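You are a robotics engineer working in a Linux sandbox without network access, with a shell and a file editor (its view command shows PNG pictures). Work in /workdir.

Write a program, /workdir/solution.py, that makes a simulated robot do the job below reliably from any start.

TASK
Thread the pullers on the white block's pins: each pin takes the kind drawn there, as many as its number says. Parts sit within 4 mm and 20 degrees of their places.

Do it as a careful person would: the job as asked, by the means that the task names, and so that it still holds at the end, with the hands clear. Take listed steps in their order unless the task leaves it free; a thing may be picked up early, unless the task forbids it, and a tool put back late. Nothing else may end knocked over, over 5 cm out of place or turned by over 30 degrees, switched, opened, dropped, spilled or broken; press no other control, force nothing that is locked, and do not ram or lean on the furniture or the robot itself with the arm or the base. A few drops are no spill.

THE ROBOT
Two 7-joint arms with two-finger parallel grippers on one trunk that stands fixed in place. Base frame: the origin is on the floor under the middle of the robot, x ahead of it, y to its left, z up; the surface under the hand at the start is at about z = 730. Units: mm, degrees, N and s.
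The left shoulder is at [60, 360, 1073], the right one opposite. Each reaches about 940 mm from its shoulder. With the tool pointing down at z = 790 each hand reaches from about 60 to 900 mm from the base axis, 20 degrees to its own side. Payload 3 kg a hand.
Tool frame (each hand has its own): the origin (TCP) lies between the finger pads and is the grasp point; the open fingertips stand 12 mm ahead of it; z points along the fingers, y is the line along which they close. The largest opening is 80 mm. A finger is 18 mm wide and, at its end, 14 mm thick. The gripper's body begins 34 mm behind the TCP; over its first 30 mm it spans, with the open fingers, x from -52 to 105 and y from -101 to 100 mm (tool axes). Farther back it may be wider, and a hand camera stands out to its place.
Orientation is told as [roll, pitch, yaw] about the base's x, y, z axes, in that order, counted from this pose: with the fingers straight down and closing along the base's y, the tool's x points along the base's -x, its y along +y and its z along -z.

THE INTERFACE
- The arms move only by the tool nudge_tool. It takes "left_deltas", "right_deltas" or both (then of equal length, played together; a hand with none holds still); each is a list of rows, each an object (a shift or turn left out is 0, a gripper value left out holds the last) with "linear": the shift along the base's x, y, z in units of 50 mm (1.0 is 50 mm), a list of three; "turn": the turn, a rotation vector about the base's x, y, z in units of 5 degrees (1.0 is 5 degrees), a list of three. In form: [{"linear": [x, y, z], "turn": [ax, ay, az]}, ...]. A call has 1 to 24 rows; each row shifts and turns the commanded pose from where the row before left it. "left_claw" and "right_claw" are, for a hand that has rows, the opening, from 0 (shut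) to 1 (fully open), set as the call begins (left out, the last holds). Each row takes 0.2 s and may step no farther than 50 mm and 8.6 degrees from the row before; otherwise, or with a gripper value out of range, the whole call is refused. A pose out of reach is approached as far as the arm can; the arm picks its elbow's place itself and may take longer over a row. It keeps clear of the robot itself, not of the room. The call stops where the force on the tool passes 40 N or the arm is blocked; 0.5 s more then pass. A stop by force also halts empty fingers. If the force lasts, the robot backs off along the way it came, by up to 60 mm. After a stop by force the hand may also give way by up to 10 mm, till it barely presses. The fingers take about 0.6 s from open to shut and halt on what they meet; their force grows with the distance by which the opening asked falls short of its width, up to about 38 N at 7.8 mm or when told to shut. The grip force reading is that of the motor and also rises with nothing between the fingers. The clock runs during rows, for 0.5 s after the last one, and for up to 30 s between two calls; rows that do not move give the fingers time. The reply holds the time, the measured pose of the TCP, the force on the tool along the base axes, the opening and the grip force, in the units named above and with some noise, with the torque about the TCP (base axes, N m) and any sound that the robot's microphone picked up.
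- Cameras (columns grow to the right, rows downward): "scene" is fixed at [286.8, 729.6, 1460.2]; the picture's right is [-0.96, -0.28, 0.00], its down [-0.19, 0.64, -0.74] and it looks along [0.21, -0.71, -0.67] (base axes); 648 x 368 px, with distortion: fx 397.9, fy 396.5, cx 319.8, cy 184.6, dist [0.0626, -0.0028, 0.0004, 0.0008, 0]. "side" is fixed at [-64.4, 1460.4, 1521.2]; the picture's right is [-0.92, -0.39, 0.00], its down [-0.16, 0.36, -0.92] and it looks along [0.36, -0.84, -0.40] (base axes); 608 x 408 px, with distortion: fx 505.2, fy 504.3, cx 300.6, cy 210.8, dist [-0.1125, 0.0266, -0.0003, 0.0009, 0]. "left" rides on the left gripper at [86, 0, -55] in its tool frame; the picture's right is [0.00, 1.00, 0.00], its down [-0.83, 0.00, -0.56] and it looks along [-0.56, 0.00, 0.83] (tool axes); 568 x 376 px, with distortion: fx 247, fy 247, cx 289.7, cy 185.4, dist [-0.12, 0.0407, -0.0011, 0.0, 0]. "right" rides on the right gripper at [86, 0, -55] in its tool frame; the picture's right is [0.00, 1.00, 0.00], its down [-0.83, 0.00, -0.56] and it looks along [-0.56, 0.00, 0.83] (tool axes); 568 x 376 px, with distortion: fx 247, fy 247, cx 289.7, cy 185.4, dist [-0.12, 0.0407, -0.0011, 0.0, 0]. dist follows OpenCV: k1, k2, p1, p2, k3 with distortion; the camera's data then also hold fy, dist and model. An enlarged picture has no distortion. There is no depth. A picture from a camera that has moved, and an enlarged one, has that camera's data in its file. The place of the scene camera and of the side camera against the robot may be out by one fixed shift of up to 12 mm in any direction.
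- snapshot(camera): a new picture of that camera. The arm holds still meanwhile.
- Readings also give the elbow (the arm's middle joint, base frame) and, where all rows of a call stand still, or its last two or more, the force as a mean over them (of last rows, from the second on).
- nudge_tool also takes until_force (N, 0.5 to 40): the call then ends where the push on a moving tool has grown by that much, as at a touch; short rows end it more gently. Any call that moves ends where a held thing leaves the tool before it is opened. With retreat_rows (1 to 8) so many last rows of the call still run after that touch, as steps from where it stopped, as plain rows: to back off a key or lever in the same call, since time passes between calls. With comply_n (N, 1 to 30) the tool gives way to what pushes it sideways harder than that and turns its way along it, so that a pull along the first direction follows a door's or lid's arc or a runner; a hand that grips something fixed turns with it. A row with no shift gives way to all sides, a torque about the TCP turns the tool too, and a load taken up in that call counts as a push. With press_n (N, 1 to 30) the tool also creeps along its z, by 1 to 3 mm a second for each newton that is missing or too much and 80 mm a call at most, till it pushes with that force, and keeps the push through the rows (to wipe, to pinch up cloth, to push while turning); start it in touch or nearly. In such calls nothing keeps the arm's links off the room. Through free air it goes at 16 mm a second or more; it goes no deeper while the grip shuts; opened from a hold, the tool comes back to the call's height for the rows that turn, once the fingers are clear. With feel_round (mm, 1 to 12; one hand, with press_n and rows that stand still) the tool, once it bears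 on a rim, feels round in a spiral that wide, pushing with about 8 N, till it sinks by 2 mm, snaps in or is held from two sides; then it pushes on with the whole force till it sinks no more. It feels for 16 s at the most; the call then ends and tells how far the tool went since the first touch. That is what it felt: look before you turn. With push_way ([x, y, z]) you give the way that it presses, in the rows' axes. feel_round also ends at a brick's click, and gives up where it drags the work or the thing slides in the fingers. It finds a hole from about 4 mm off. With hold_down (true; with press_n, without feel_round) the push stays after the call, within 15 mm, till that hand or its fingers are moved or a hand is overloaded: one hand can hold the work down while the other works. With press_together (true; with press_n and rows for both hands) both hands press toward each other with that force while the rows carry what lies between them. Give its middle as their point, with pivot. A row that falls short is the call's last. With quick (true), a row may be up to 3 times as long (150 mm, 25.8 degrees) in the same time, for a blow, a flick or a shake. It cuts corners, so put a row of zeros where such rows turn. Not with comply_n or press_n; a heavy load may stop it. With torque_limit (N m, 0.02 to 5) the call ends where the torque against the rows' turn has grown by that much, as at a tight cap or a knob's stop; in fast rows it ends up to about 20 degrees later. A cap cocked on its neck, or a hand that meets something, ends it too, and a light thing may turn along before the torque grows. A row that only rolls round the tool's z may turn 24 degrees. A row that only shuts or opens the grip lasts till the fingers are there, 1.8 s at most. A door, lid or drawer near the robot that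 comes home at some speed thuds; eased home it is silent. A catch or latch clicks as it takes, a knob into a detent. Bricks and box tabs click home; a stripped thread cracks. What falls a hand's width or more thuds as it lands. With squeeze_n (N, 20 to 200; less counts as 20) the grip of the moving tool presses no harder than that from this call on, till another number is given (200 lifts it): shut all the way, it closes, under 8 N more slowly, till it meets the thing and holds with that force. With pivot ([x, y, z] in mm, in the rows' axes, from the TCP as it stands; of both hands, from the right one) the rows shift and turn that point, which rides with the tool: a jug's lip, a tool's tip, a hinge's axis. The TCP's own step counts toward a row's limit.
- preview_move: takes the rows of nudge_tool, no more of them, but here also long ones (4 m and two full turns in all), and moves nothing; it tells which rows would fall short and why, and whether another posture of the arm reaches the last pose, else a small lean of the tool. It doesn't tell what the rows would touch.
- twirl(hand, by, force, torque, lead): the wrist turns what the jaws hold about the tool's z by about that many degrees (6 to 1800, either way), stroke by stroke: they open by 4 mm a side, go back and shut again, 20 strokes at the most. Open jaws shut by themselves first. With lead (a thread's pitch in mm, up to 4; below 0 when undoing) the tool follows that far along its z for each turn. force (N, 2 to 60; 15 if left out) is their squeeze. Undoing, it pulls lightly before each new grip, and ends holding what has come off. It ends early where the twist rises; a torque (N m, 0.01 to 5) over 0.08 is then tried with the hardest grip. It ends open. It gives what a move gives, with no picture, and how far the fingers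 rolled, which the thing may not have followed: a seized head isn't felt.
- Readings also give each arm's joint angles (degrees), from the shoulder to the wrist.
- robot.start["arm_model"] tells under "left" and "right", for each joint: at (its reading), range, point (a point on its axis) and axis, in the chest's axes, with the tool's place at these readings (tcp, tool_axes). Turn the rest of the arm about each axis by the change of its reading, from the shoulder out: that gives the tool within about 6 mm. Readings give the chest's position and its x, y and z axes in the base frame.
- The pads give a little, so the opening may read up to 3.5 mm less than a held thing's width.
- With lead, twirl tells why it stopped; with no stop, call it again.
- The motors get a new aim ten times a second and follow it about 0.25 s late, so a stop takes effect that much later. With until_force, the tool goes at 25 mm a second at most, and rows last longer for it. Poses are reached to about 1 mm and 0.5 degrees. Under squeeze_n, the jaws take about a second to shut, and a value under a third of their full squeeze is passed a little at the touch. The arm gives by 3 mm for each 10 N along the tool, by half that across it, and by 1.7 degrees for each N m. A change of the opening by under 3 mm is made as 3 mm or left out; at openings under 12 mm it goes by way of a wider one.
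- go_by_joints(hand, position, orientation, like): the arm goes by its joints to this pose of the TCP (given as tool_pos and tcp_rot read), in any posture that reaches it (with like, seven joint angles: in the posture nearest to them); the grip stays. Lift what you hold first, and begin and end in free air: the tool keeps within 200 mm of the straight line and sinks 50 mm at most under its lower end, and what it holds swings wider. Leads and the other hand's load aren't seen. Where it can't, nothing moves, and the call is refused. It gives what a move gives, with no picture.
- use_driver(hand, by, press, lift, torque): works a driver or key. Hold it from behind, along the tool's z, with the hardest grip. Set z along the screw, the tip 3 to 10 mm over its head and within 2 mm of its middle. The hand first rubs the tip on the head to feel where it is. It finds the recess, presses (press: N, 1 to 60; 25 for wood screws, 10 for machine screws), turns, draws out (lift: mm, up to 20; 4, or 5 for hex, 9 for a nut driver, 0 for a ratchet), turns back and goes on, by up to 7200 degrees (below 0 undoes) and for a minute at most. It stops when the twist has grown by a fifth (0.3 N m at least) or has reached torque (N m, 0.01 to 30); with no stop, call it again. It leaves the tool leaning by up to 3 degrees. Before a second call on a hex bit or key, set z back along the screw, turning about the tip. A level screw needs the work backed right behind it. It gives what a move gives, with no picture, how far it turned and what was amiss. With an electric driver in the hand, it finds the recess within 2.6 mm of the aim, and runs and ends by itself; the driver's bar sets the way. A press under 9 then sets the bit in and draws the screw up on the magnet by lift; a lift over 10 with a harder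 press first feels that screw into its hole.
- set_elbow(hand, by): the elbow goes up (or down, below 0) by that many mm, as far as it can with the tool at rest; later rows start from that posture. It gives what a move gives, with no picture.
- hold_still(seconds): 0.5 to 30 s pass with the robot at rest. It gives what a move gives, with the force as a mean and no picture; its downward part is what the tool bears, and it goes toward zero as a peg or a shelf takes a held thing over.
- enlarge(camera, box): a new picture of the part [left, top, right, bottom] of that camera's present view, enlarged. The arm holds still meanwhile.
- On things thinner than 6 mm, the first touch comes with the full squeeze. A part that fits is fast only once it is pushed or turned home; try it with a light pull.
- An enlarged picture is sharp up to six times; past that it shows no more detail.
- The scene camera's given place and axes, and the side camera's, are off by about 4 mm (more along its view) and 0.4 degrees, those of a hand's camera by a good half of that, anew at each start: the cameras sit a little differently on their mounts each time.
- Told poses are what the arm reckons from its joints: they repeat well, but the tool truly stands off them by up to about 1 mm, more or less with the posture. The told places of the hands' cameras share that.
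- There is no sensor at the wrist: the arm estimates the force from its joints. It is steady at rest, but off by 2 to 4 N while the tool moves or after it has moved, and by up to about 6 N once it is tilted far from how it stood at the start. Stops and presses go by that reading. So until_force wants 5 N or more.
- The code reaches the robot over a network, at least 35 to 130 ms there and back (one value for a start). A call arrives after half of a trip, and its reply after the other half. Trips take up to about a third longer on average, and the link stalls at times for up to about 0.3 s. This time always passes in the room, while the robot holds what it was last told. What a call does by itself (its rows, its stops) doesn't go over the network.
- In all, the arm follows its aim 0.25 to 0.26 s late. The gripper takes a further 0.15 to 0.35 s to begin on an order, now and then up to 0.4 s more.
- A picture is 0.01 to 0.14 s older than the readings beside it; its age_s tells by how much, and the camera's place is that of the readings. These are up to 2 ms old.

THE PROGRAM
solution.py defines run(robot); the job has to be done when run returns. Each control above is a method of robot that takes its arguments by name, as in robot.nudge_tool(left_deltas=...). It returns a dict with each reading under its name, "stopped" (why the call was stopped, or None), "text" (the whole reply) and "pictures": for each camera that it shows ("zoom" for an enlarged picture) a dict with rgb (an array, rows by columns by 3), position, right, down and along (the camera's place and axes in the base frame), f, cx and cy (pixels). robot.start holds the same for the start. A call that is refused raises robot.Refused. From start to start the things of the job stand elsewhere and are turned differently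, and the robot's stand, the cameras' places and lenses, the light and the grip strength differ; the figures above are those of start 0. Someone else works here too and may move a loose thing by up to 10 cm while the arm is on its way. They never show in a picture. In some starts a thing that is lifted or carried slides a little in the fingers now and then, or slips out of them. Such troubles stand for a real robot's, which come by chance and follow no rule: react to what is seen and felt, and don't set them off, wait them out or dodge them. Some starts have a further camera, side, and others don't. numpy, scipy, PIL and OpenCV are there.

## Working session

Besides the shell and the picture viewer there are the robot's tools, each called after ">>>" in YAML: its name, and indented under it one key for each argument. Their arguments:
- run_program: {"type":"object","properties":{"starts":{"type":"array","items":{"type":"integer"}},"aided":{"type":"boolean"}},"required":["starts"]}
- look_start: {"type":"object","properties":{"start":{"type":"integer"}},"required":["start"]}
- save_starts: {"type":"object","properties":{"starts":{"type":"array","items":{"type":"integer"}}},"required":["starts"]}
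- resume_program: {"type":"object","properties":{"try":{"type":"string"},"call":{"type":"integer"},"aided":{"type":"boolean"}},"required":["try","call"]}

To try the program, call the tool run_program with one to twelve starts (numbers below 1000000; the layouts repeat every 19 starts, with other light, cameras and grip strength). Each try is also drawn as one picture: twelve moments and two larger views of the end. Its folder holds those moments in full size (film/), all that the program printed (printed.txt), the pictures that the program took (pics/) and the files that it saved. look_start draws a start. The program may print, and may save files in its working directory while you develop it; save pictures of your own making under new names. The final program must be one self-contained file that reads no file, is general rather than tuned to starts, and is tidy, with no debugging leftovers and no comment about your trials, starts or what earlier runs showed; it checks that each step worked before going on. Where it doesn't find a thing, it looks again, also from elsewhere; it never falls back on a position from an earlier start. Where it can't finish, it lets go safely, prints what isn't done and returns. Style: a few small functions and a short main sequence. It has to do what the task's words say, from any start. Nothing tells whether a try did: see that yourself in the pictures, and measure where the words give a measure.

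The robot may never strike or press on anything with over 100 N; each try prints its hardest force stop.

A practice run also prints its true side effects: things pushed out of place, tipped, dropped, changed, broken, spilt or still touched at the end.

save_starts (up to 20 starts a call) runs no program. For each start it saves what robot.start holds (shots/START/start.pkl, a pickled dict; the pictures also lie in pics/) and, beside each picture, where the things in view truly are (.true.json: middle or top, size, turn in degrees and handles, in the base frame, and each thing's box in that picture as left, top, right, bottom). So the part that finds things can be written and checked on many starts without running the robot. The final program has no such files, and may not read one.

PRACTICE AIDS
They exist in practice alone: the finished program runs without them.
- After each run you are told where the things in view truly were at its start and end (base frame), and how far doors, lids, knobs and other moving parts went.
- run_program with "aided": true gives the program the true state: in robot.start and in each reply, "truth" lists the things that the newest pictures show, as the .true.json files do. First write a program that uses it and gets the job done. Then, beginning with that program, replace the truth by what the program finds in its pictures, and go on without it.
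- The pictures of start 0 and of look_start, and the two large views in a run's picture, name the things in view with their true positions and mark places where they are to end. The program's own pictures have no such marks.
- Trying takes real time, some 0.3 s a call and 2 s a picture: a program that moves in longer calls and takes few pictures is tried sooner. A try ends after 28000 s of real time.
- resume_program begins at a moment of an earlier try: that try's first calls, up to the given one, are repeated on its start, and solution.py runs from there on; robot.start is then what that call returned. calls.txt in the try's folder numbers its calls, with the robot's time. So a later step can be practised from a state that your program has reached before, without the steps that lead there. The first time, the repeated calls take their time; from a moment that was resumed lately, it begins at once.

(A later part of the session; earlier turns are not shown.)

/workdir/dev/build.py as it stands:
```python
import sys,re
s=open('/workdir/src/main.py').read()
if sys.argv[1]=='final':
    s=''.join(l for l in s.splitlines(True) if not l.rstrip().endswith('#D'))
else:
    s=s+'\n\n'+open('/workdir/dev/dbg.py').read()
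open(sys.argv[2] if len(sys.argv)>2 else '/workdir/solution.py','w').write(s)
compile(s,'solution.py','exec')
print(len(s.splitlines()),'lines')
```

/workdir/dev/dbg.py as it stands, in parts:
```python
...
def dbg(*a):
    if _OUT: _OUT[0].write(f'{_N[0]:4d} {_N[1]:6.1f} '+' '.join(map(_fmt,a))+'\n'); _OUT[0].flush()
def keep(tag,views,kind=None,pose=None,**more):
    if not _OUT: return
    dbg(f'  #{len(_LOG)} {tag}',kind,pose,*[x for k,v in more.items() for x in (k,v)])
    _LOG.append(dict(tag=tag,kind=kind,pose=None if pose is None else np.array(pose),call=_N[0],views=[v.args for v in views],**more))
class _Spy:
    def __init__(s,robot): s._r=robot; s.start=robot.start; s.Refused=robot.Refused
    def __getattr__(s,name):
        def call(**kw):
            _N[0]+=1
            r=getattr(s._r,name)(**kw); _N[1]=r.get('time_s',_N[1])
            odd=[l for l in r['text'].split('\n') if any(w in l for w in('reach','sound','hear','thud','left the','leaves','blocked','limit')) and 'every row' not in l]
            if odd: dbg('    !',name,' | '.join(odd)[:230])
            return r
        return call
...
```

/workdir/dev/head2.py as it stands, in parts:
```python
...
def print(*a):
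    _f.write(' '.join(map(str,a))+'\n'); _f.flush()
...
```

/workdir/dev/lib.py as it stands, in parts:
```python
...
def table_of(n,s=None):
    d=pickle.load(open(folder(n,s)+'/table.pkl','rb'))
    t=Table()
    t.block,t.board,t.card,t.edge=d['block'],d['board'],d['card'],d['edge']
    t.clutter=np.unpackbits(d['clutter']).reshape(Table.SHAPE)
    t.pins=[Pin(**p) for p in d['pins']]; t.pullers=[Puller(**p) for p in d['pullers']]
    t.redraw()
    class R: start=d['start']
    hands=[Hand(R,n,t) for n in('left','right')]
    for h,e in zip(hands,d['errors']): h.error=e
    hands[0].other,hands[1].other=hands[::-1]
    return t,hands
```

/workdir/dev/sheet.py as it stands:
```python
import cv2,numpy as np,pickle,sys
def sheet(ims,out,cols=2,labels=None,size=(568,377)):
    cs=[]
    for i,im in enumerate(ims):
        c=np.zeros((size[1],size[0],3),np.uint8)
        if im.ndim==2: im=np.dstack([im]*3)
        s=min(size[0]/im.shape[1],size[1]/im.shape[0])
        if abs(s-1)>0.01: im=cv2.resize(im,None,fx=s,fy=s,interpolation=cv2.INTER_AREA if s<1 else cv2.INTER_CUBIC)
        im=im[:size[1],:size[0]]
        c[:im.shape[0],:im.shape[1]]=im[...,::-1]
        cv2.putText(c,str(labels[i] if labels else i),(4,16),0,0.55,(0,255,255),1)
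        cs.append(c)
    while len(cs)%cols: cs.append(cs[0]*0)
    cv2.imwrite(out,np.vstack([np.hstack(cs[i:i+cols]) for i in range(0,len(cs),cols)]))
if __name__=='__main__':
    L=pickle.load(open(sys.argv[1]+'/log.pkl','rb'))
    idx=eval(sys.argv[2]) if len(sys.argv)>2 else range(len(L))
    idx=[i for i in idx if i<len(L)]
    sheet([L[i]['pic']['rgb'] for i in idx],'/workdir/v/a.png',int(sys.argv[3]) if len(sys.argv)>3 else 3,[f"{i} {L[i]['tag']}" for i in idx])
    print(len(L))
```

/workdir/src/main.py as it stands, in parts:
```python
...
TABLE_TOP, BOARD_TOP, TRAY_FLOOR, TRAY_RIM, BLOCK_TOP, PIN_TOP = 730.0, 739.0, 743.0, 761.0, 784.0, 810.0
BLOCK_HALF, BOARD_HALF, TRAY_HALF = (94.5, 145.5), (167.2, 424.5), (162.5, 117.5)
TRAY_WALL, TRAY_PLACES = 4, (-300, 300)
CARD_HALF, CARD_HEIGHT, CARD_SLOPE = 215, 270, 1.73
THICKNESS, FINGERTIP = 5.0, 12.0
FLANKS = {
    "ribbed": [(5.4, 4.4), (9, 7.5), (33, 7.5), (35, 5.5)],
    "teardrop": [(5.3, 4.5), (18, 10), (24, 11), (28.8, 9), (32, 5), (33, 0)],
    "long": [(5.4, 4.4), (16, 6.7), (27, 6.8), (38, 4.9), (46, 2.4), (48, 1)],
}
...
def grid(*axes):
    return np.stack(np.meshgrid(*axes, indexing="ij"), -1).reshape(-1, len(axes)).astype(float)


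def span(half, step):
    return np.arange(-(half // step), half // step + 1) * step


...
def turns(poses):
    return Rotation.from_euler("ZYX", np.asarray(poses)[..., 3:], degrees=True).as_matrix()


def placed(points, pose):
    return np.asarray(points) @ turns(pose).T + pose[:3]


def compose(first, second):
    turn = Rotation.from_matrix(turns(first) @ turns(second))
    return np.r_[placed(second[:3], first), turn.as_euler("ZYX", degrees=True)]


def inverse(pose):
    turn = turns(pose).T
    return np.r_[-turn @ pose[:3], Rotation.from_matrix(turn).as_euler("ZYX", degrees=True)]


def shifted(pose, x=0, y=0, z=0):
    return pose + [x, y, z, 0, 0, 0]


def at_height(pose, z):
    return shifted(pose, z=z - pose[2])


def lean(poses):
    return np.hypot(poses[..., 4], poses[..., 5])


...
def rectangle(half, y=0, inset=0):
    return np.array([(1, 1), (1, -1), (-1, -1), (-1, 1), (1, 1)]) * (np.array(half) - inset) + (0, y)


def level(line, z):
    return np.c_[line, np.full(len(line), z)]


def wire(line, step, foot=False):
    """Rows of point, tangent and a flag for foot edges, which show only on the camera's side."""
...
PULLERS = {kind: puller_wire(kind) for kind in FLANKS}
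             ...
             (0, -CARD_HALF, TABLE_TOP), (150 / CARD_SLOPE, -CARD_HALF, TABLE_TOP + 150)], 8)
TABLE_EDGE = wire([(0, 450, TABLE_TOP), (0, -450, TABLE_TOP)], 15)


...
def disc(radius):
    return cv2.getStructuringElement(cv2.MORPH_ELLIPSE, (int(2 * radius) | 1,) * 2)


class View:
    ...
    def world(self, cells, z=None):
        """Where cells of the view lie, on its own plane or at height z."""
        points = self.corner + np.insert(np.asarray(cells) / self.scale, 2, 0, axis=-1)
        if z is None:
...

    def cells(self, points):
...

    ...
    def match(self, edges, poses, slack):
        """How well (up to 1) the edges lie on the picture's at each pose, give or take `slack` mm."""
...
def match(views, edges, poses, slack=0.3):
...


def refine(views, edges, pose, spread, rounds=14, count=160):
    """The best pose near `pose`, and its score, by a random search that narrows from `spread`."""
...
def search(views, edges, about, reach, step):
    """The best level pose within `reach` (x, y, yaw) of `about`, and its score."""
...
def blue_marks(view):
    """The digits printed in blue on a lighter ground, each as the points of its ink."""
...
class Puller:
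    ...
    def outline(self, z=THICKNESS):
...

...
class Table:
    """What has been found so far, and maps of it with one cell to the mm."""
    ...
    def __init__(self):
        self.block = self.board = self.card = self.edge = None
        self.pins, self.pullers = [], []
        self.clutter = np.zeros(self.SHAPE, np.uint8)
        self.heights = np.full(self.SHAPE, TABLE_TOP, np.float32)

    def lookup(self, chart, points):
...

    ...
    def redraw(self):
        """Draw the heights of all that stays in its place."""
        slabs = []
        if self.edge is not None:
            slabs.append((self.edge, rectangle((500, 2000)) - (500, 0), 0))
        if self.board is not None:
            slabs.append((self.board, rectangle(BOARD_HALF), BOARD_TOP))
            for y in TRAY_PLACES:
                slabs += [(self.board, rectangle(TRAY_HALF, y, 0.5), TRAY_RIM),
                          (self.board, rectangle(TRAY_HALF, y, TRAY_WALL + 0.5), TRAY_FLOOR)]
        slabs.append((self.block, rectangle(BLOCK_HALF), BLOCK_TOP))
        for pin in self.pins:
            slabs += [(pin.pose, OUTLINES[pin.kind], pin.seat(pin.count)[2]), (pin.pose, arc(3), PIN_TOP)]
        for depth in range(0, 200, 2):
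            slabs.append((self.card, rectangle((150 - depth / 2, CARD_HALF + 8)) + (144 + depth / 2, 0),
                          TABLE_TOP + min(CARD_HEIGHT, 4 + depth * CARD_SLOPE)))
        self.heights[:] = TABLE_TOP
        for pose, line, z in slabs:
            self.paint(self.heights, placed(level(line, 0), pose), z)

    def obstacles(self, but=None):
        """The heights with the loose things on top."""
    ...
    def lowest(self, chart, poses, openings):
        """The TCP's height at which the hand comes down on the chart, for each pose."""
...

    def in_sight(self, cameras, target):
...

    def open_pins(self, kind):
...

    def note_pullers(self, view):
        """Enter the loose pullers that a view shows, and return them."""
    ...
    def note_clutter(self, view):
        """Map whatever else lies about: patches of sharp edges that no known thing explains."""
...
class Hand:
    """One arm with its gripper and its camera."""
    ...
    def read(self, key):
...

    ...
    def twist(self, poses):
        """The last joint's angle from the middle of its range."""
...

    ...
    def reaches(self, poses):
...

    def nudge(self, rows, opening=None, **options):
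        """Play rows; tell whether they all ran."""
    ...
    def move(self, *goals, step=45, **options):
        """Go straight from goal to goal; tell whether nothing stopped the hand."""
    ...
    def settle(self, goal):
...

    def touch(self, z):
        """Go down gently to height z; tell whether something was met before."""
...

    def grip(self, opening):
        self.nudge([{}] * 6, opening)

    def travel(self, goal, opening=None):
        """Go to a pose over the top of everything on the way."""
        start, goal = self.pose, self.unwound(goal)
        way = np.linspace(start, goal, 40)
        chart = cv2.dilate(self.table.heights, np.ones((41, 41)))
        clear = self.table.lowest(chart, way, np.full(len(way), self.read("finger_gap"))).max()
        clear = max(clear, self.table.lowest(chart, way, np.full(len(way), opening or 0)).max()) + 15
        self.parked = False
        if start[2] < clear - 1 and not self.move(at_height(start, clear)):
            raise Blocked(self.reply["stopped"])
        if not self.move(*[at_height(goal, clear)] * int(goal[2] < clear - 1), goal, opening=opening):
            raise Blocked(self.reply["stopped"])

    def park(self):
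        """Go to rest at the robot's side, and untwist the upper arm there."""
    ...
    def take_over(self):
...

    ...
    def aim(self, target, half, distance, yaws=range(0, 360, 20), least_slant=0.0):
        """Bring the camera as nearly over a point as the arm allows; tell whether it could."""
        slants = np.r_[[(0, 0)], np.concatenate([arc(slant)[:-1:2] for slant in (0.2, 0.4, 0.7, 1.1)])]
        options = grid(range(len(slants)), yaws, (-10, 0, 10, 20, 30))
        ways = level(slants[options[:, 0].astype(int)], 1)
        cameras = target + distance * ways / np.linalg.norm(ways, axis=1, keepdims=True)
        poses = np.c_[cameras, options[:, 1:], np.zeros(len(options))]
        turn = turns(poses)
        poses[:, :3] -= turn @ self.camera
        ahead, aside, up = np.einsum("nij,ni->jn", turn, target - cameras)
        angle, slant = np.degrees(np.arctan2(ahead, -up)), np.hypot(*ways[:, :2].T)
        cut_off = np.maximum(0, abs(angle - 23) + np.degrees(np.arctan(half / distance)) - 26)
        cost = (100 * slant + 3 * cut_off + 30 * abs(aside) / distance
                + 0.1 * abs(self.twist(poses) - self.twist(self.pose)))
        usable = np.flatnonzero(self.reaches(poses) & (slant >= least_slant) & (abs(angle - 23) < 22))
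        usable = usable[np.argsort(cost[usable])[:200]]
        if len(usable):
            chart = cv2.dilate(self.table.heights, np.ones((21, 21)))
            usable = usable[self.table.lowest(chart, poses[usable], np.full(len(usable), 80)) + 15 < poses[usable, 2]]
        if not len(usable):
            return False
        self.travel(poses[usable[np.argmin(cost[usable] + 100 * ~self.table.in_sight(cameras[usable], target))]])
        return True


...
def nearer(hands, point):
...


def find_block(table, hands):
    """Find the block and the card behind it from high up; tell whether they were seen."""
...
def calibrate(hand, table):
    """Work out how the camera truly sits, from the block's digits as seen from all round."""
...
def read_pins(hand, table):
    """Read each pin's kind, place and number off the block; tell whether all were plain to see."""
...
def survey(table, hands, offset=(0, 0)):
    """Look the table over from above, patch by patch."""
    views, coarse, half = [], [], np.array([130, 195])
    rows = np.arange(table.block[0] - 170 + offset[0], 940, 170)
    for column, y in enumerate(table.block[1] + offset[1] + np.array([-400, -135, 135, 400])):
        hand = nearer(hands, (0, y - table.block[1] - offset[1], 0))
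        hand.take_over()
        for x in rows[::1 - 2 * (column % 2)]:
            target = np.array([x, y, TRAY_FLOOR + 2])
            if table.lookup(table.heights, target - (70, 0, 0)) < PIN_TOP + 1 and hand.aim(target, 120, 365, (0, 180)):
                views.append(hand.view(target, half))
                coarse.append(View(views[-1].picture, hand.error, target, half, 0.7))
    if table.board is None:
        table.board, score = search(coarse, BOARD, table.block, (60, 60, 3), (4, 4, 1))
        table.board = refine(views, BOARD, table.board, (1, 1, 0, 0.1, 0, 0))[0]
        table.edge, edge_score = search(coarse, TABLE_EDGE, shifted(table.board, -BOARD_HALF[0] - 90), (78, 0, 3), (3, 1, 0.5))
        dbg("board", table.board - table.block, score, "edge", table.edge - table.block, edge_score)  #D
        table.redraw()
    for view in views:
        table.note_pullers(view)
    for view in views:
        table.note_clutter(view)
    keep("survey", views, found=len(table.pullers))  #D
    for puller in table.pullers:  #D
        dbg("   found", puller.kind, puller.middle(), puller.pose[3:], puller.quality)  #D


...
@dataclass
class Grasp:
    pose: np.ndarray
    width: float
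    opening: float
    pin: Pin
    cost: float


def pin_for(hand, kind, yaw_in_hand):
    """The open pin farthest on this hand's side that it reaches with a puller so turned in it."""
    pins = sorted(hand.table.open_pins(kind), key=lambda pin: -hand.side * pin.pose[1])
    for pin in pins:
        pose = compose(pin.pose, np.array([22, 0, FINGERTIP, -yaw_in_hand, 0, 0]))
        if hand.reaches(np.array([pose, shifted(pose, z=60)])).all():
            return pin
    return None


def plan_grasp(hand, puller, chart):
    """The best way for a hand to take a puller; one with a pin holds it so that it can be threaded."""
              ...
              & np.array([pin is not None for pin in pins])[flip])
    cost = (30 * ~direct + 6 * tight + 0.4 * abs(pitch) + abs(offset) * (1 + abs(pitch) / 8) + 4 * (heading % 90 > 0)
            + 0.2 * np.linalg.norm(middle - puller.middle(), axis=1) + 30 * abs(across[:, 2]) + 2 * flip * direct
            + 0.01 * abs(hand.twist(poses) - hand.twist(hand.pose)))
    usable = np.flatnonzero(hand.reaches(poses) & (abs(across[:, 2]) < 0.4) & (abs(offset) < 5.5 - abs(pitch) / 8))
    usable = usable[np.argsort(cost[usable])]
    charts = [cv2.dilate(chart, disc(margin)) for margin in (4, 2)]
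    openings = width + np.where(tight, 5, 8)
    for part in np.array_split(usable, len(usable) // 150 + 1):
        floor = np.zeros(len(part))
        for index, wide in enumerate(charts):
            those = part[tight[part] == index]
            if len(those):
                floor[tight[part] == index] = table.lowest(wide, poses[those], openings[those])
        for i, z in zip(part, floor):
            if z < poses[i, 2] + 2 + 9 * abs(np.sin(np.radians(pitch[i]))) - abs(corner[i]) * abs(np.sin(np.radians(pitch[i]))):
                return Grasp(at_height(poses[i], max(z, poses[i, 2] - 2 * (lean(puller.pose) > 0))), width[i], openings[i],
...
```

View /workdir/v/a.png

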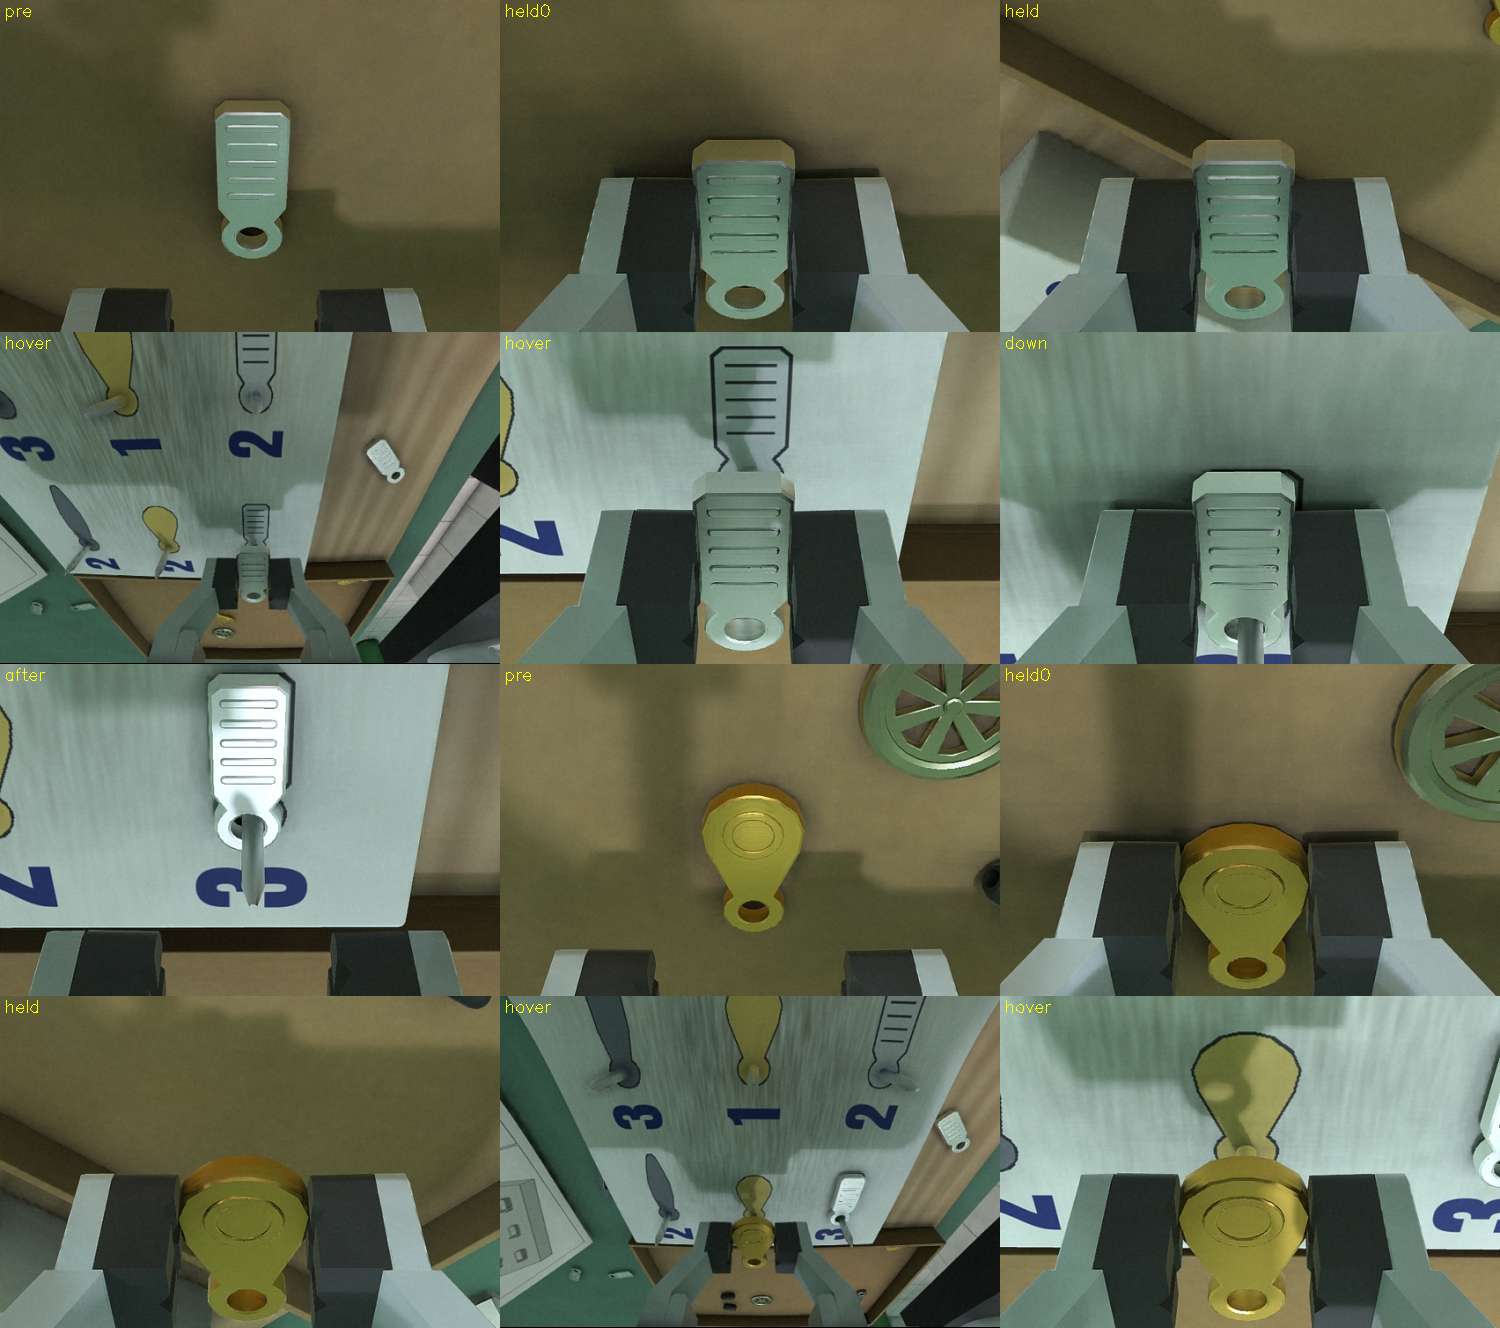

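```bash
cd /workdir && python3 - <<'E'
s=open('src/main.py').read()
def rep(a,b,n=1):
    global s
    assert s.count(a)>=1,a
    s=s.replace(a,b) if n==0 else s.replace(a,b,n)
rep('TABLE_EDGE = wire([(0, 450, TABLE_TOP), (0, -450, TABLE_TOP)], 15)\n','')
rep('self.block = self.board = self.card = self.edge = None','self.block = self.board = self.card = None')
rep('''        if self.edge is not None:
            slabs.append((self.edge, rectangle((500, 2000)) - (500, 0), 0))
''','')
rep('''        table.edge, edge_score = search(coarse, TABLE_EDGE, shifted(table.board, -BOARD_HALF[0] - 90), (78, 0, 3), (3, 1, 0.5))
        dbg("board", table.board - table.block, score, "edge", table.edge - table.block, edge_score)  #D
''','''        dbg("board", table.board, table.board - table.block, score)  #D
''')
rep('BLOCK_HALF, BOARD_HALF, TRAY_HALF = (94.5, 145.5)','BLOCK_HALF, BOARD_HALF, TRAY_HALF = (94, 144.5)')
rep('''THICKNESS, FINGERTIP = 5.0, 12.0
''','''THICKNESS, FINGERTIP, EYE_TO_GRIP = 5.0, 12.0, 22.0
''')
rep("np.array([22, 0, FINGERTIP, -yaw_in_hand, 0, 0])","np.array([EYE_TO_GRIP, 0, FINGERTIP, -yaw_in_hand, 0, 0])")
rep('''        clear = max(clear, self.table.lowest(chart, way, np.full(len(way), opening or 0)).max()) + 15''','''        clear = max(clear, self.table.lowest(chart, way, np.full(len(way), opening or 0)).max()) + 22''')
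rep('''self.table.in_sight(cameras[usable], target))]])''','''self.table.in_sight(cameras[usable], target))]], 80)''')
rep('''    def grip(self, opening):
        self.nudge([{}] * 6, opening)
''','''    def grip(self, opening):
        self.nudge([{}] * 6, opening)

    def holds(self):
        return self.read("finger_gap") > 3 and self.read("finger_force") > 8
''')
rep('''class Grasp:
    pose''','''class Grasp:
    hand: Hand
    pose''')
i=s.index('    for part in np.array_split(usable, len(usable) // 150 + 1):')
s=s[:i]+'''    spare = 2 + (9 - abs(corner)) * abs(np.sin(np.radians(pitch)))
    for part in np.array_split(usable, len(usable) // 150 + 1):
        floors = [table.lowest(wide, poses[part], openings[part]) for wide in charts] if len(part) else [[], []]
        for i, z in zip(part, np.where(tight[part], floors[1], floors[0])):
            if z < poses[i, 2] + spare[i]:
                pose = at_height(poses[i], max(z, poses[i, 2] - 2 * (lean(puller.pose) > 0)))
                return Grasp(hand, pose, width[i], openings[i], pins[flip[i]] if direct[i] else None, cost[i])
    return None


def free_spot(hand, kind, held):
    """A pose in which a hand lays its puller down in the open, from where it can be threaded."""
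    table, chart = hand.table, hand.table.obstacles()
    room = ndimage.distance_transform_edt(cv2.morphologyEx(chart, cv2.MORPH_GRADIENT, disc(1)) == 0)
    spots = placed(level(grid(span(130, 13), span(390, 13)), 0), table.board)
    spots[:, 2] = table.lookup(chart, spots)
    spots = np.c_[spots, 0 * spots][(table.lookup(room, spots) > 30) & (spots[:, 2] <= TRAY_FLOOR)]
    takers = [(taker, flip) for taker in (hand, hand.other) for flip in (0, 180) if pin_for(taker, kind, flip)]
    wide, options = cv2.dilate(chart, disc(8)), []
    for yaw in range(0, 360, 30):
        lying = compose(np.array([0, 0, 0, yaw, 0, 0]), np.array([-17, 0, 0, 0, 0, 0]))
        laying = compose(lying, inverse(held))
        laying[4:] = laying[4:].clip((-24, -5), (24, 5))
        laying[:3] = placed((17, 0, 0), lying) - placed(placed((17, 0, 0), held), np.r_[0, 0, 0, laying[3:]])
        poses = spots + laying
        cost = (0.02 * np.linalg.norm((poses - hand.pose)[:, :2], axis=1) + 0.02 * abs(hand.twist(poses) - hand.twist(hand.pose))
                - table.lookup(room, spots).clip(0, 55) + 100)
        for taker, flip in takers:
            taking = spots + compose(lying, np.array([EYE_TO_GRIP, 0, FINGERTIP, flip, 0, 0]))
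            turned = [taker.reaches(taking + (30, 0, 0, turn, 0, 0)) for turn in (-25, 25)]
            cost -= 50 * (turned[0] & turned[1] & (cost > 0)) * (1 + (taker is hand))
        options += [(cost[i], poses[i], spots[i] + lying) for i in np.flatnonzero(hand.reaches(poses))]
    for _, pose, lying in sorted(options, key=lambda option: option[0]):
        trials = np.array([pose, compose(lying, np.array([EYE_TO_GRIP, 0, FINGERTIP, 0, 0, 0])),
                           compose(lying, np.array([EYE_TO_GRIP, 0, FINGERTIP, 180, 0, 0]))])
        openings = np.array([hand.read("finger_gap") + 12, 34, 34])
        if (table.lowest(wide, trials, openings) < table.lowest(np.broadcast_to(lying[2], wide.shape), trials, openings) + 1).all():
            return pose, lying
    return None


# Handling

def look_around(hand, point):
    """Look for pullers round a point."""
    point = np.r_[point[:2], TRAY_FLOOR]
    if hand.aim(point, 120, 340):
        view = hand.view(point, 140)
        hand.table.note_pullers(view)
        hand.table.note_clutter(view)
        keep("around", [view])  #D


def inspect(hand, puller):
    """Look at a puller from above and from aslant to learn how it lies; tell whether it is still there."""
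    table, views = hand.table, []
    hand.take_over()
    for slant in (0, 0.35):
        if hand.aim(puller.middle(), 45, 180, least_slant=slant):
            views.append(hand.view(puller.middle(), 55))
            if len(views) == 1 and puller not in table.note_pullers(views[0]):
                keep("missing", views, puller.kind, puller.pose)  #D
                return False
    if not views:
        return False
    table.note_clutter(views[0])
    edges, eye = PULLERS[puller.kind], views[0].cells(placed((0, 0, THICKNESS), puller.pose))
    floor = np.median(table.lookup(table.heights, puller.outline()))
    poses = np.array([(0, 0, z, puller.pose[3], pitch, roll) for z, pitch, roll in
                      grid(floor + np.arange(-10, 34, 2), span(45, 7.5), span(50, 12.5))])
    tops = np.array([views[0].world(eye, z) for z in poses[:, 2]])
    poses[:, :3] = tops - THICKNESS * turns(poses)[:, :, 2]
    starts = poses[np.argsort(-match(views, edges, poses, 0.8))[:4]]
    puller.pose, score = max((refine(views, edges, pose, (0.7, 0.7, 1.2, 2, 4, 7)) for pose in starts), key=lambda fit: fit[1])
    keep("inspect", views, puller.kind, puller.pose, score=score, floor=floor)  #D
    if lean(puller.pose) < 8 and abs(puller.middle()[2] - THICKNESS / 2 - floor) < 3:
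        flat = np.r_[views[0].world(eye, floor + THICKNESS)[:2], floor, puller.pose[3], 0, 0]
        puller.pose = refine(views[:1], edges, flat, (0.6, 0.6, 0, 2, 0, 0))[0]
    return True


def pick(grasp, puller):
    """Take a puller; return its pose in the hand, or None."""
    hand, edges = grasp.hand, PULLERS[puller.kind]
    hand.take_over()
    hover = at_height(grasp.pose, max(grasp.pose[2] + 40, BLOCK_TOP + FINGERTIP + 8))
    hand.travel(hover, grasp.opening)
    view = hand.view(puller.middle(), 35)
    pose, score = refine([view], edges, puller.pose, (1.2, 1.2, 0, 1.5, 0, 0))
    keep("hover", [view], puller.kind, pose, score=score, by=(pose - puller.pose)[[0, 1, 3]])  #D
    if score > 0.25:
        if np.linalg.norm((pose - puller.pose)[:2]) > 5:
            return None
        grasp.pose = shifted(grasp.pose, *(pose - puller.pose)[:2])
        puller.pose = pose
    elif hand.table.in_sight(view.place, puller.middle()):
        return None
    hand.settle(at_height(grasp.pose, hover[2] - 10))
    if hand.touch(grasp.pose[2] - 3):
        dbg("   touched", hand.pose - grasp.pose, hand.read("force"))  #D
        if hand.pose[2] > grasp.pose[2] + 3:
            hand.move(hover)
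            return None
    hand.move(shifted(hand.pose, z=1))
    hand.grip(0)
    held = compose(inverse(hand.pose), puller.pose)
    dbg("   shut", hand.read("finger_gap"), grasp.width, hand.read("finger_force"), hand.pose - grasp.pose)  #D
    if not hand.holds() or abs(hand.read("finger_gap") - grasp.width + 1) > 5:
        hand.grip(grasp.opening)
        hand.move(hover)
        return None
    keep("held0", [held_view(hand, puller.kind, held)], puller.kind, held, hand=hand.pose, name=hand.name)  #D
    return held


def held_view(hand, kind, held):
    return hand.view(Puller(kind, compose(hand.pose, held)).middle(), 26, past_fingers=True)


def see_held(hand, kind, held):
    """The puller's pose in the hand as the camera sees it, or None if it no longer lies level there."""
    view, level_pose = held_view(hand, kind, held), compose(hand.pose, held)
    pose, score = refine([view], PULLERS[kind], level_pose, (1.5, 1, 0, 3, 0, 0))
    free, free_score = refine([view], PULLERS[kind], pose, (1, 0.5, 1, 1, 4, 2))
    keep("held", [view], kind, compose(inverse(hand.pose), pose), score=score, prior=held, hand=hand.pose, name=hand.name, free=free - pose, free_score=free_score)  #D
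    if score < 0.3 or free_score > score + 0.12:
        return None
    return compose(inverse(hand.pose), pose)


def see_pin(hand, pin, pose):
    """Where a pin is by this hand's own camera, from the digit beside it; None if that isn't there."""
    camera = pin.digit + placed((-50, 0, 0), np.r_[0, 0, 0, pose[3:]])
    hand.travel(at_height(shifted(pose, *(camera - placed(hand.camera, pose))), PIN_TOP + FINGERTIP + 25))
    view = hand.view(pin.digit, 30)
    keep("digit", [view], pose=pin.pose, marks=[(np.round(ink.mean(0) - pin.digit, 1), round(len(ink) / view.scale ** 2 / pin.digit_area, 2)) for ink in blue_marks(view)])  #D
    for ink in blue_marks(view):
        shift = ink.mean(0) - pin.digit
        if np.linalg.norm(shift) < 8 and abs(len(ink) / view.scale ** 2 / pin.digit_area - 1) < 0.25:
            return shifted(pin.seat(pin.count), *shift[:2])
    return None


def thread(hand, pin, held):
    """Bring the held puller's eye down over its pin and let go; tell whether it went on."""
    seat = see_pin(hand, pin, compose(pin.pose, inverse(held)))
    if seat is None:
        return False
    for _ in range(2):
        held = see_held(hand, pin.kind, held)
        if held is None:
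            return False
        goal = compose(seat, inverse(held * (1, 1, 1, 1, 0, 0)))
        over = shifted(goal, z=PIN_TOP + 7 - seat[2])
        hand.move(over)
        hand.settle(over)
        for _ in range(4):
            hand.touch(goal[2] - 2)
            dbg("   threading", hand.pose - goal, hand.read("force"), hand.reply["stopped"])  #D
            if not goal[2] + 1.5 < hand.pose[2] < over[2] - 12:
                break
            hand.move(shifted(hand.pose, *np.multiply(hand.read("force")[:2], 0.1)))
        if hand.pose[2] < goal[2] + 4:
            keep("down", [held_view(hand, pin.kind, held)], pin.kind, held, hand=hand.pose, name=hand.name)  #D
            hand.grip(hand.read("finger_gap") + 10)
            hand.move(shifted(over, z=15))
            return True
        hand.move(shifted(over, z=10))
    return False


def set_down(hand, puller, held):
    """Lay the held puller down where it is easy to take again."""
    spot = free_spot(hand, puller.kind, held)
    pose, puller.pose = spot or (compose(puller.pose, inverse(held)), puller.pose)
    dbg("   set down", pose, puller.pose)  #D
    hand.travel(shifted(pose, z=35))
    hand.touch(pose[2] - 5)
    hand.move(shifted(hand.pose, z=1))
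    hand.grip(hand.read("finger_gap") + 10)
    hand.move(shifted(pose, z=40))


def count_stack(hand, pin):
    """Count the pullers on a pin from aslant; return the top one's turn from its place."""
    middle, edges = Puller(pin.kind, pin.seat(1)).middle(), PULLERS[pin.kind]
    hand.aim(middle, 35, 150, least_slant=0.5)
    view = hand.view(middle, 38)
    fits = []
    for below in range(pin.wanted + 1):
        poses = pin.seat(below) + np.outer(span(60, 3), (0, 0, 0, 1, 0, 0))
        fits.append(refine([view], edges, poses[view.match(edges, poses, 1).argmax()], (0.7, 0.7, 0, 2, 0, 0), 8, 90))
    keep("stack", [view], pin.kind, pin.pose, count=pin.count, fits=[(np.round((fit[0] - pin.pose)[[0, 1, 3]], 1).tolist(), round(float(fit[1]), 2)) for fit in fits])  #D


def fetch(table, hands, puller):
    """Bring one puller a step on: onto its pin if the hand can so take it, else into the open."""
    puller.tries += 1
    hand = nearer(hands, puller.middle())
    dbg("FETCH", puller.kind, puller.middle(), "try", puller.tries, hand.name)  #D
    if not inspect(hand, puller):
        table.pullers.remove(puller)
        look_around(hand, puller.middle())
        return
    chart = table.obstacles(but=puller)
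    grasp = min(filter(None, (plan_grasp(each, puller, chart) for each in (hand, hand.other))),
                key=lambda grasp: grasp.cost + 8 * (grasp.hand is not hand), default=None)
    if grasp is None:
        dbg("   NO GRASP")  #D
        return
    hand = grasp.hand
    dbg("   grasp", hand.name, grasp.pose, grasp.width, grasp.opening, grasp.cost, "direct" if grasp.pin else "INDIRECT")  #D
    held = pick(grasp, puller)
    if held is None:
        dbg("   PICK FAILED")  #D
        return
    table.pullers.remove(puller)
    try:
        if grasp.pin and thread(hand, grasp.pin, held):
            grasp.pin.count += 1
            table.redraw()
            count_stack(hand, grasp.pin)
        else:
            set_down(hand, puller, held)
            table.pullers.append(puller)
    except Blocked as trouble:
        dbg("   BLOCKED", trouble, hand.pose, hand.read("finger_gap"))  #D
        if hand.holds():
            set_down(hand, puller, held)
        look_around(hand, hand.pose)


def next_puller(table):
    """The next puller to fetch: kind by kind, and one side of the table after the other."""
    kinds = list(FLANKS)
    wanted = [puller for puller in table.pullers if table.open_pins(puller.kind) and puller.tries < 6]
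    return min(wanted, default=None, key=lambda puller: (puller.tries > 2, kinds.index(puller.kind),
                                                         puller.pose[1] * (-1) ** kinds.index(puller.kind)))


def run(robot):
    table = Table()
    hands = [Hand(robot, name, table) for name in ("left", "right")]
    hands[0].other, hands[1].other = hands[1], hands[0]
    find_block(table, hands)
    for hand in hands[::-1]:
        calibrate(hand, table)
    read_pins(hands[0], table)
    for offset in ((0, 0), (60, 90), (-40, -80)):
        survey(table, hands, offset)
        dump(table, hands)  #D
        while puller := next_puller(table):
            fetch(table, hands, puller)
        if all(pin.count == pin.wanted for pin in table.pins):
            break
    dbg("END", [(pin.count, pin.wanted) for pin in table.pins])  #D
    hands[0].take_over()  #D
    hands[0].aim(placed((0, 0, BLOCK_TOP), table.block), 110, 300, (0, 180), 0.3)  #D
    keep("end", [hands[0].view(placed((0, 0, BLOCK_TOP), table.block), np.array([125, 185]))])  #D
    for hand in hands:
        hand.park()
'''
open('src/main.py','w').write(s)
d=open('dev/dbg.py').read()
d=d.replace('class _Spy:','''def dump(table,hands):
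    import os
    if not os.path.exists('table.pkl'): _pickle.dump(dict(block=table.block,board=table.board,card=table.card,clutter=np.packbits(table.clutter),pins=[dict(vars(p)) for p in table.pins],pullers=[dict(vars(p)) for p in table.pullers],errors=[h.error for h in hands],start=dict(hands[0].robot.start)),open('table.pkl','wb'))
class _Spy:''')
open('dev/dbg.py','w').write(d)
l=open('dev/lib.py').read()
l=l.replace("t.block,t.board,t.card,t.edge=d['block'],d['board'],d['card'],d['edge']","t.block,t.board,t.card=d['block'],d['board'],d['card']")
open('dev/lib.py','w').write(l)
E
cat > /tmp/a.py <<'E'
import sys,time; sys.path.insert(0,'/workdir/dev')
from lib import *
t,hands=table_of(9)
for p in t.pullers:
    if lean(p.pose)<17: p.pose[4:]=0; p.pose[2]=np.median(t.lookup(t.heights,p.outline()))
for p in t.pullers:
    t0=time.time(); ch=t.obstacles(but=p); gs=[plan_grasp(h,p,ch) for h in hands]
    print(p.kind,p.middle(),p.pose[3:],[g and (g.pose[3:5].round().tolist(),round(g.width),round(g.cost),bool(g.pin)) for g in gs],round(time.time()-t0,2))
    g=min(filter(None,gs),key=lambda g:g.cost,default=None)
    if g and not g.pin:
        t0=time.time(); print('     ',free_spot(g.hand,p.kind,compose(inverse(g.pose),p.pose)),time.time()-t0)
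E
python3 /tmp/a.py; python3 dev/build.py dev
```

```text
teardrop [ 503.74 -336.61  745.5 ] [234.51   0.     0.  ] [([-35.0, -24.0], 40, 40, False), ([55.0, 0.0], 22, 5, True)] 0.1
long [ 579.03 -328.89  745.5 ] [260.82   0.     0.  ] [None, ([81.0, 0.0], 14, 3, True)] 0.07
long [ 533.3  -419.71  745.5 ] [84.07  0.    0.  ] [None, ([264.0, 0.0], 14, 3, True)] 0.07
long [ 728.14 -329.09  745.5 ] [81.73  0.    0.  ] [None, ([262.0, 0.0], 14, 4, True)] 0.07
teardrop [ 674.39 -455.67  745.5 ] [283.45   0.     0.  ] [None, ([103.0, 0.0], 22, 6, True)] 0.07
ribbed [ 741.82 -475.62  745.5 ] [184.66   0.     0.  ] [None, None] 0.13
ribbed [ 682.36 -397.18  745.5 ] [273.77   0.     0.  ] [None, ([94.0, 0.0], 15, 4, True)] 0.06
ribbed [ 765.29 -107.31  741.5 ] [84.66  0.    0.  ] [None, ([355.0, 0.0], 42, 31, False)] 0.06
      (array([ 612.73, -418.  ,  756.  ,   30.  ,    0.  ,    0.  ]), array([ 620.6 , -429.63,  743.  ,  120.  ,    0.  ,    0.  ])) 0.1818552017211914
long [ 496.69 -221.09  741.5 ] [162.09   0.     0.  ] [([162.0, 0.0], 14, 2, True), ([342.0, 0.0], 14, 3, True)] 0.07
teardrop [496.85 -19.66 741.5 ] [210.74   0.     0.  ] [([-149.0, 0.0], 22, 12, True), ([31.0, 0.0], 22, 5, True)] 0.08
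teardrop [489.1   42.98 741.5 ] [197.53   0.     0.  ] [([-162.0, 0.0], 22, 4, True), ([18.0, 0.0], 22, 5, True)] 0.08
ribbed [745.78 152.3  745.5 ] [293.93   0.     0.  ] [([12.0, 0.0], 42, 41, False), None] 0.07
      (array([631.94, 185.58, 756.  , -12.  ,   0.  ,   0.  ]), array([632.93, 199.87, 743.  , -90.  ,   0.  ,   0.  ])) 0.1450345516204834
ribbed [794.39 184.66 732.5 ] [71.98  0.    0.  ] [([360.0, 0.0], 42, 35, False), None] 0.06
      (array([630.27, 181.2 , 755.  , -12.  ,   0.  ,   0.  ]), array([624.43, 168.15, 743.  ,  60.  ,   0.  ,   0.  ])) 0.13866019248962402
teardrop [717.12 366.16 732.5 ] [72.18  0.    0.  ] [([72.0, 0.0], 22, 3, True), None] 0.07
long [729.58 289.96 745.5 ] [172.41   0.     0.  ] [([172.0, 0.0], 14, 2, True), None] 0.06
teardrop [628.17 301.56 745.5 ] [352.17   0.     0.  ] [([82.0, 0.0], 40, 37, False), None] 0.08
      (array([632.93, 186.87, 755.  ,   0.  ,   0.  ,   0.  ]), array([632.93, 199.87, 743.  , -90.  ,   0.  ,   0.  ])) 0.1368100643157959
ribbed [585.24 253.65 745.5 ] [299.91   0.     0.  ] [([-60.0, 0.0], 15, 1, True), ([30.0, -8.0], 42, 39, False)] 0.07
ribbed [472.16 363.08 732.5 ] [1.6 0.  0. ] [([92.0, 0.0], 42, 34, False), None] 0.06
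      (array([635.93, 185.86, 755.  ,   0.  ,   0.  ,   0.  ]), array([632.93, 199.87, 743.  , -90.  ,   0.  ,   0.  ])) 0.13216137886047363
long [480.99 270.28 739.24] [89.17 17.44 -0.32] [([269.0, 0.0], 14, 35, False), ([89.0, 0.0], 14, 35, False)] 0.07
      (array([ 581.42, -417.7 ,  755.63,  -30.  ,  -17.44,    0.3 ]), array([ 584.21, -419.24,  743.  ,  -30.  ,    0.  ,    0.  ])) 0.13011765480041504
1061 lines
```

>>> run_program:
  starts: [0]
  aided: true

```text
start 0: the program ran to its end; ended at 1265 s after 962 calls; force stops 1, the hardest at 40 N; side effects: none; picture: runs/010_start0/film.png
truly, at the start (base frame, mm): ribbed bag puller middle [796.0, 181.0, 732.0], turned 72.0 degrees; ribbed bag puller middle [587.0, 251.0, 745.0], turned -58.0 degrees; ribbed bag puller middle [742.0, -475.0, 745.0], turned -176.0 degrees; ribbed bag puller middle [473.0, 362.0, 732.0], turned 2.0 degrees; ribbed bag puller middle [425.0, -321.0, 732.0], turned -80.0 degrees; ribbed bag puller middle [767.0, -110.0, 741.0], turned 85.0 degrees; ribbed bag puller middle [749.0, 150.0, 745.0], turned -66.0 degrees; ribbed bag puller middle [681.0, -400.0, 745.0], turned -88.0 degrees; teardrop bag puller middle [498.0, -20.0, 741.0], turned -149.0 degrees; teardrop bag puller middle [505.0, -337.0, 745.0], turned -125.0 degrees; teardrop bag puller middle [673.0, -458.0, 745.0], turned -77.0 degrees; teardrop bag puller middle [715.0, 365.0, 738.0], turned 73.0 degrees; teardrop bag puller middle [488.0, 44.0, 741.0], turned -161.0 degrees; teardrop bag puller middle [629.0, 300.0, 745.0], turned -6.0 degrees; long bag puller middle [727.0, -329.0, 745.0], turned 82.0 degrees; long bag puller middle [532.0, -421.0, 745.0], turned 84.0 degrees
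truly, at the end (base frame, mm): ribbed bag puller middle [583.0, 20.0, 791.0], turned -91.0 degrees; ribbed bag puller middle [583.0, 20.0, 796.0], turned -90.0 degrees; ribbed bag puller middle [742.0, -475.0, 745.0], turned -176.0 degrees; ribbed bag puller middle [582.0, -73.0, 786.0], turned -91.0 degrees; ribbed bag puller middle [583.0, -165.0, 791.0], turned -90.0 degrees; ribbed bag puller middle [583.0, 19.0, 786.0], turned -90.0 degrees; ribbed bag puller middle [749.0, 150.0, 745.0], turned -66.0 degrees; ribbed bag puller middle [583.0, -164.0, 786.0], turned -89.0 degrees; teardrop bag puller middle [640.0, -163.0, 786.0], turned -90.0 degrees; teardrop bag puller middle [641.0, -163.0, 791.0], turned -89.0 degrees; teardrop bag puller middle [641.0, -163.0, 796.0], turned -90.0 degrees; teardrop bag puller middle [641.0, 21.0, 791.0], turned -89.0 degrees; teardrop bag puller middle [641.0, 20.0, 786.0], turned -91.0 degrees; teardrop bag puller middle [641.0, -73.0, 786.0], turned -90.0 degrees; long bag puller middle [699.0, -79.0, 786.0], turned -90.0 degrees; long bag puller middle [699.0, -172.0, 786.0], turned -91.0 degrees
```

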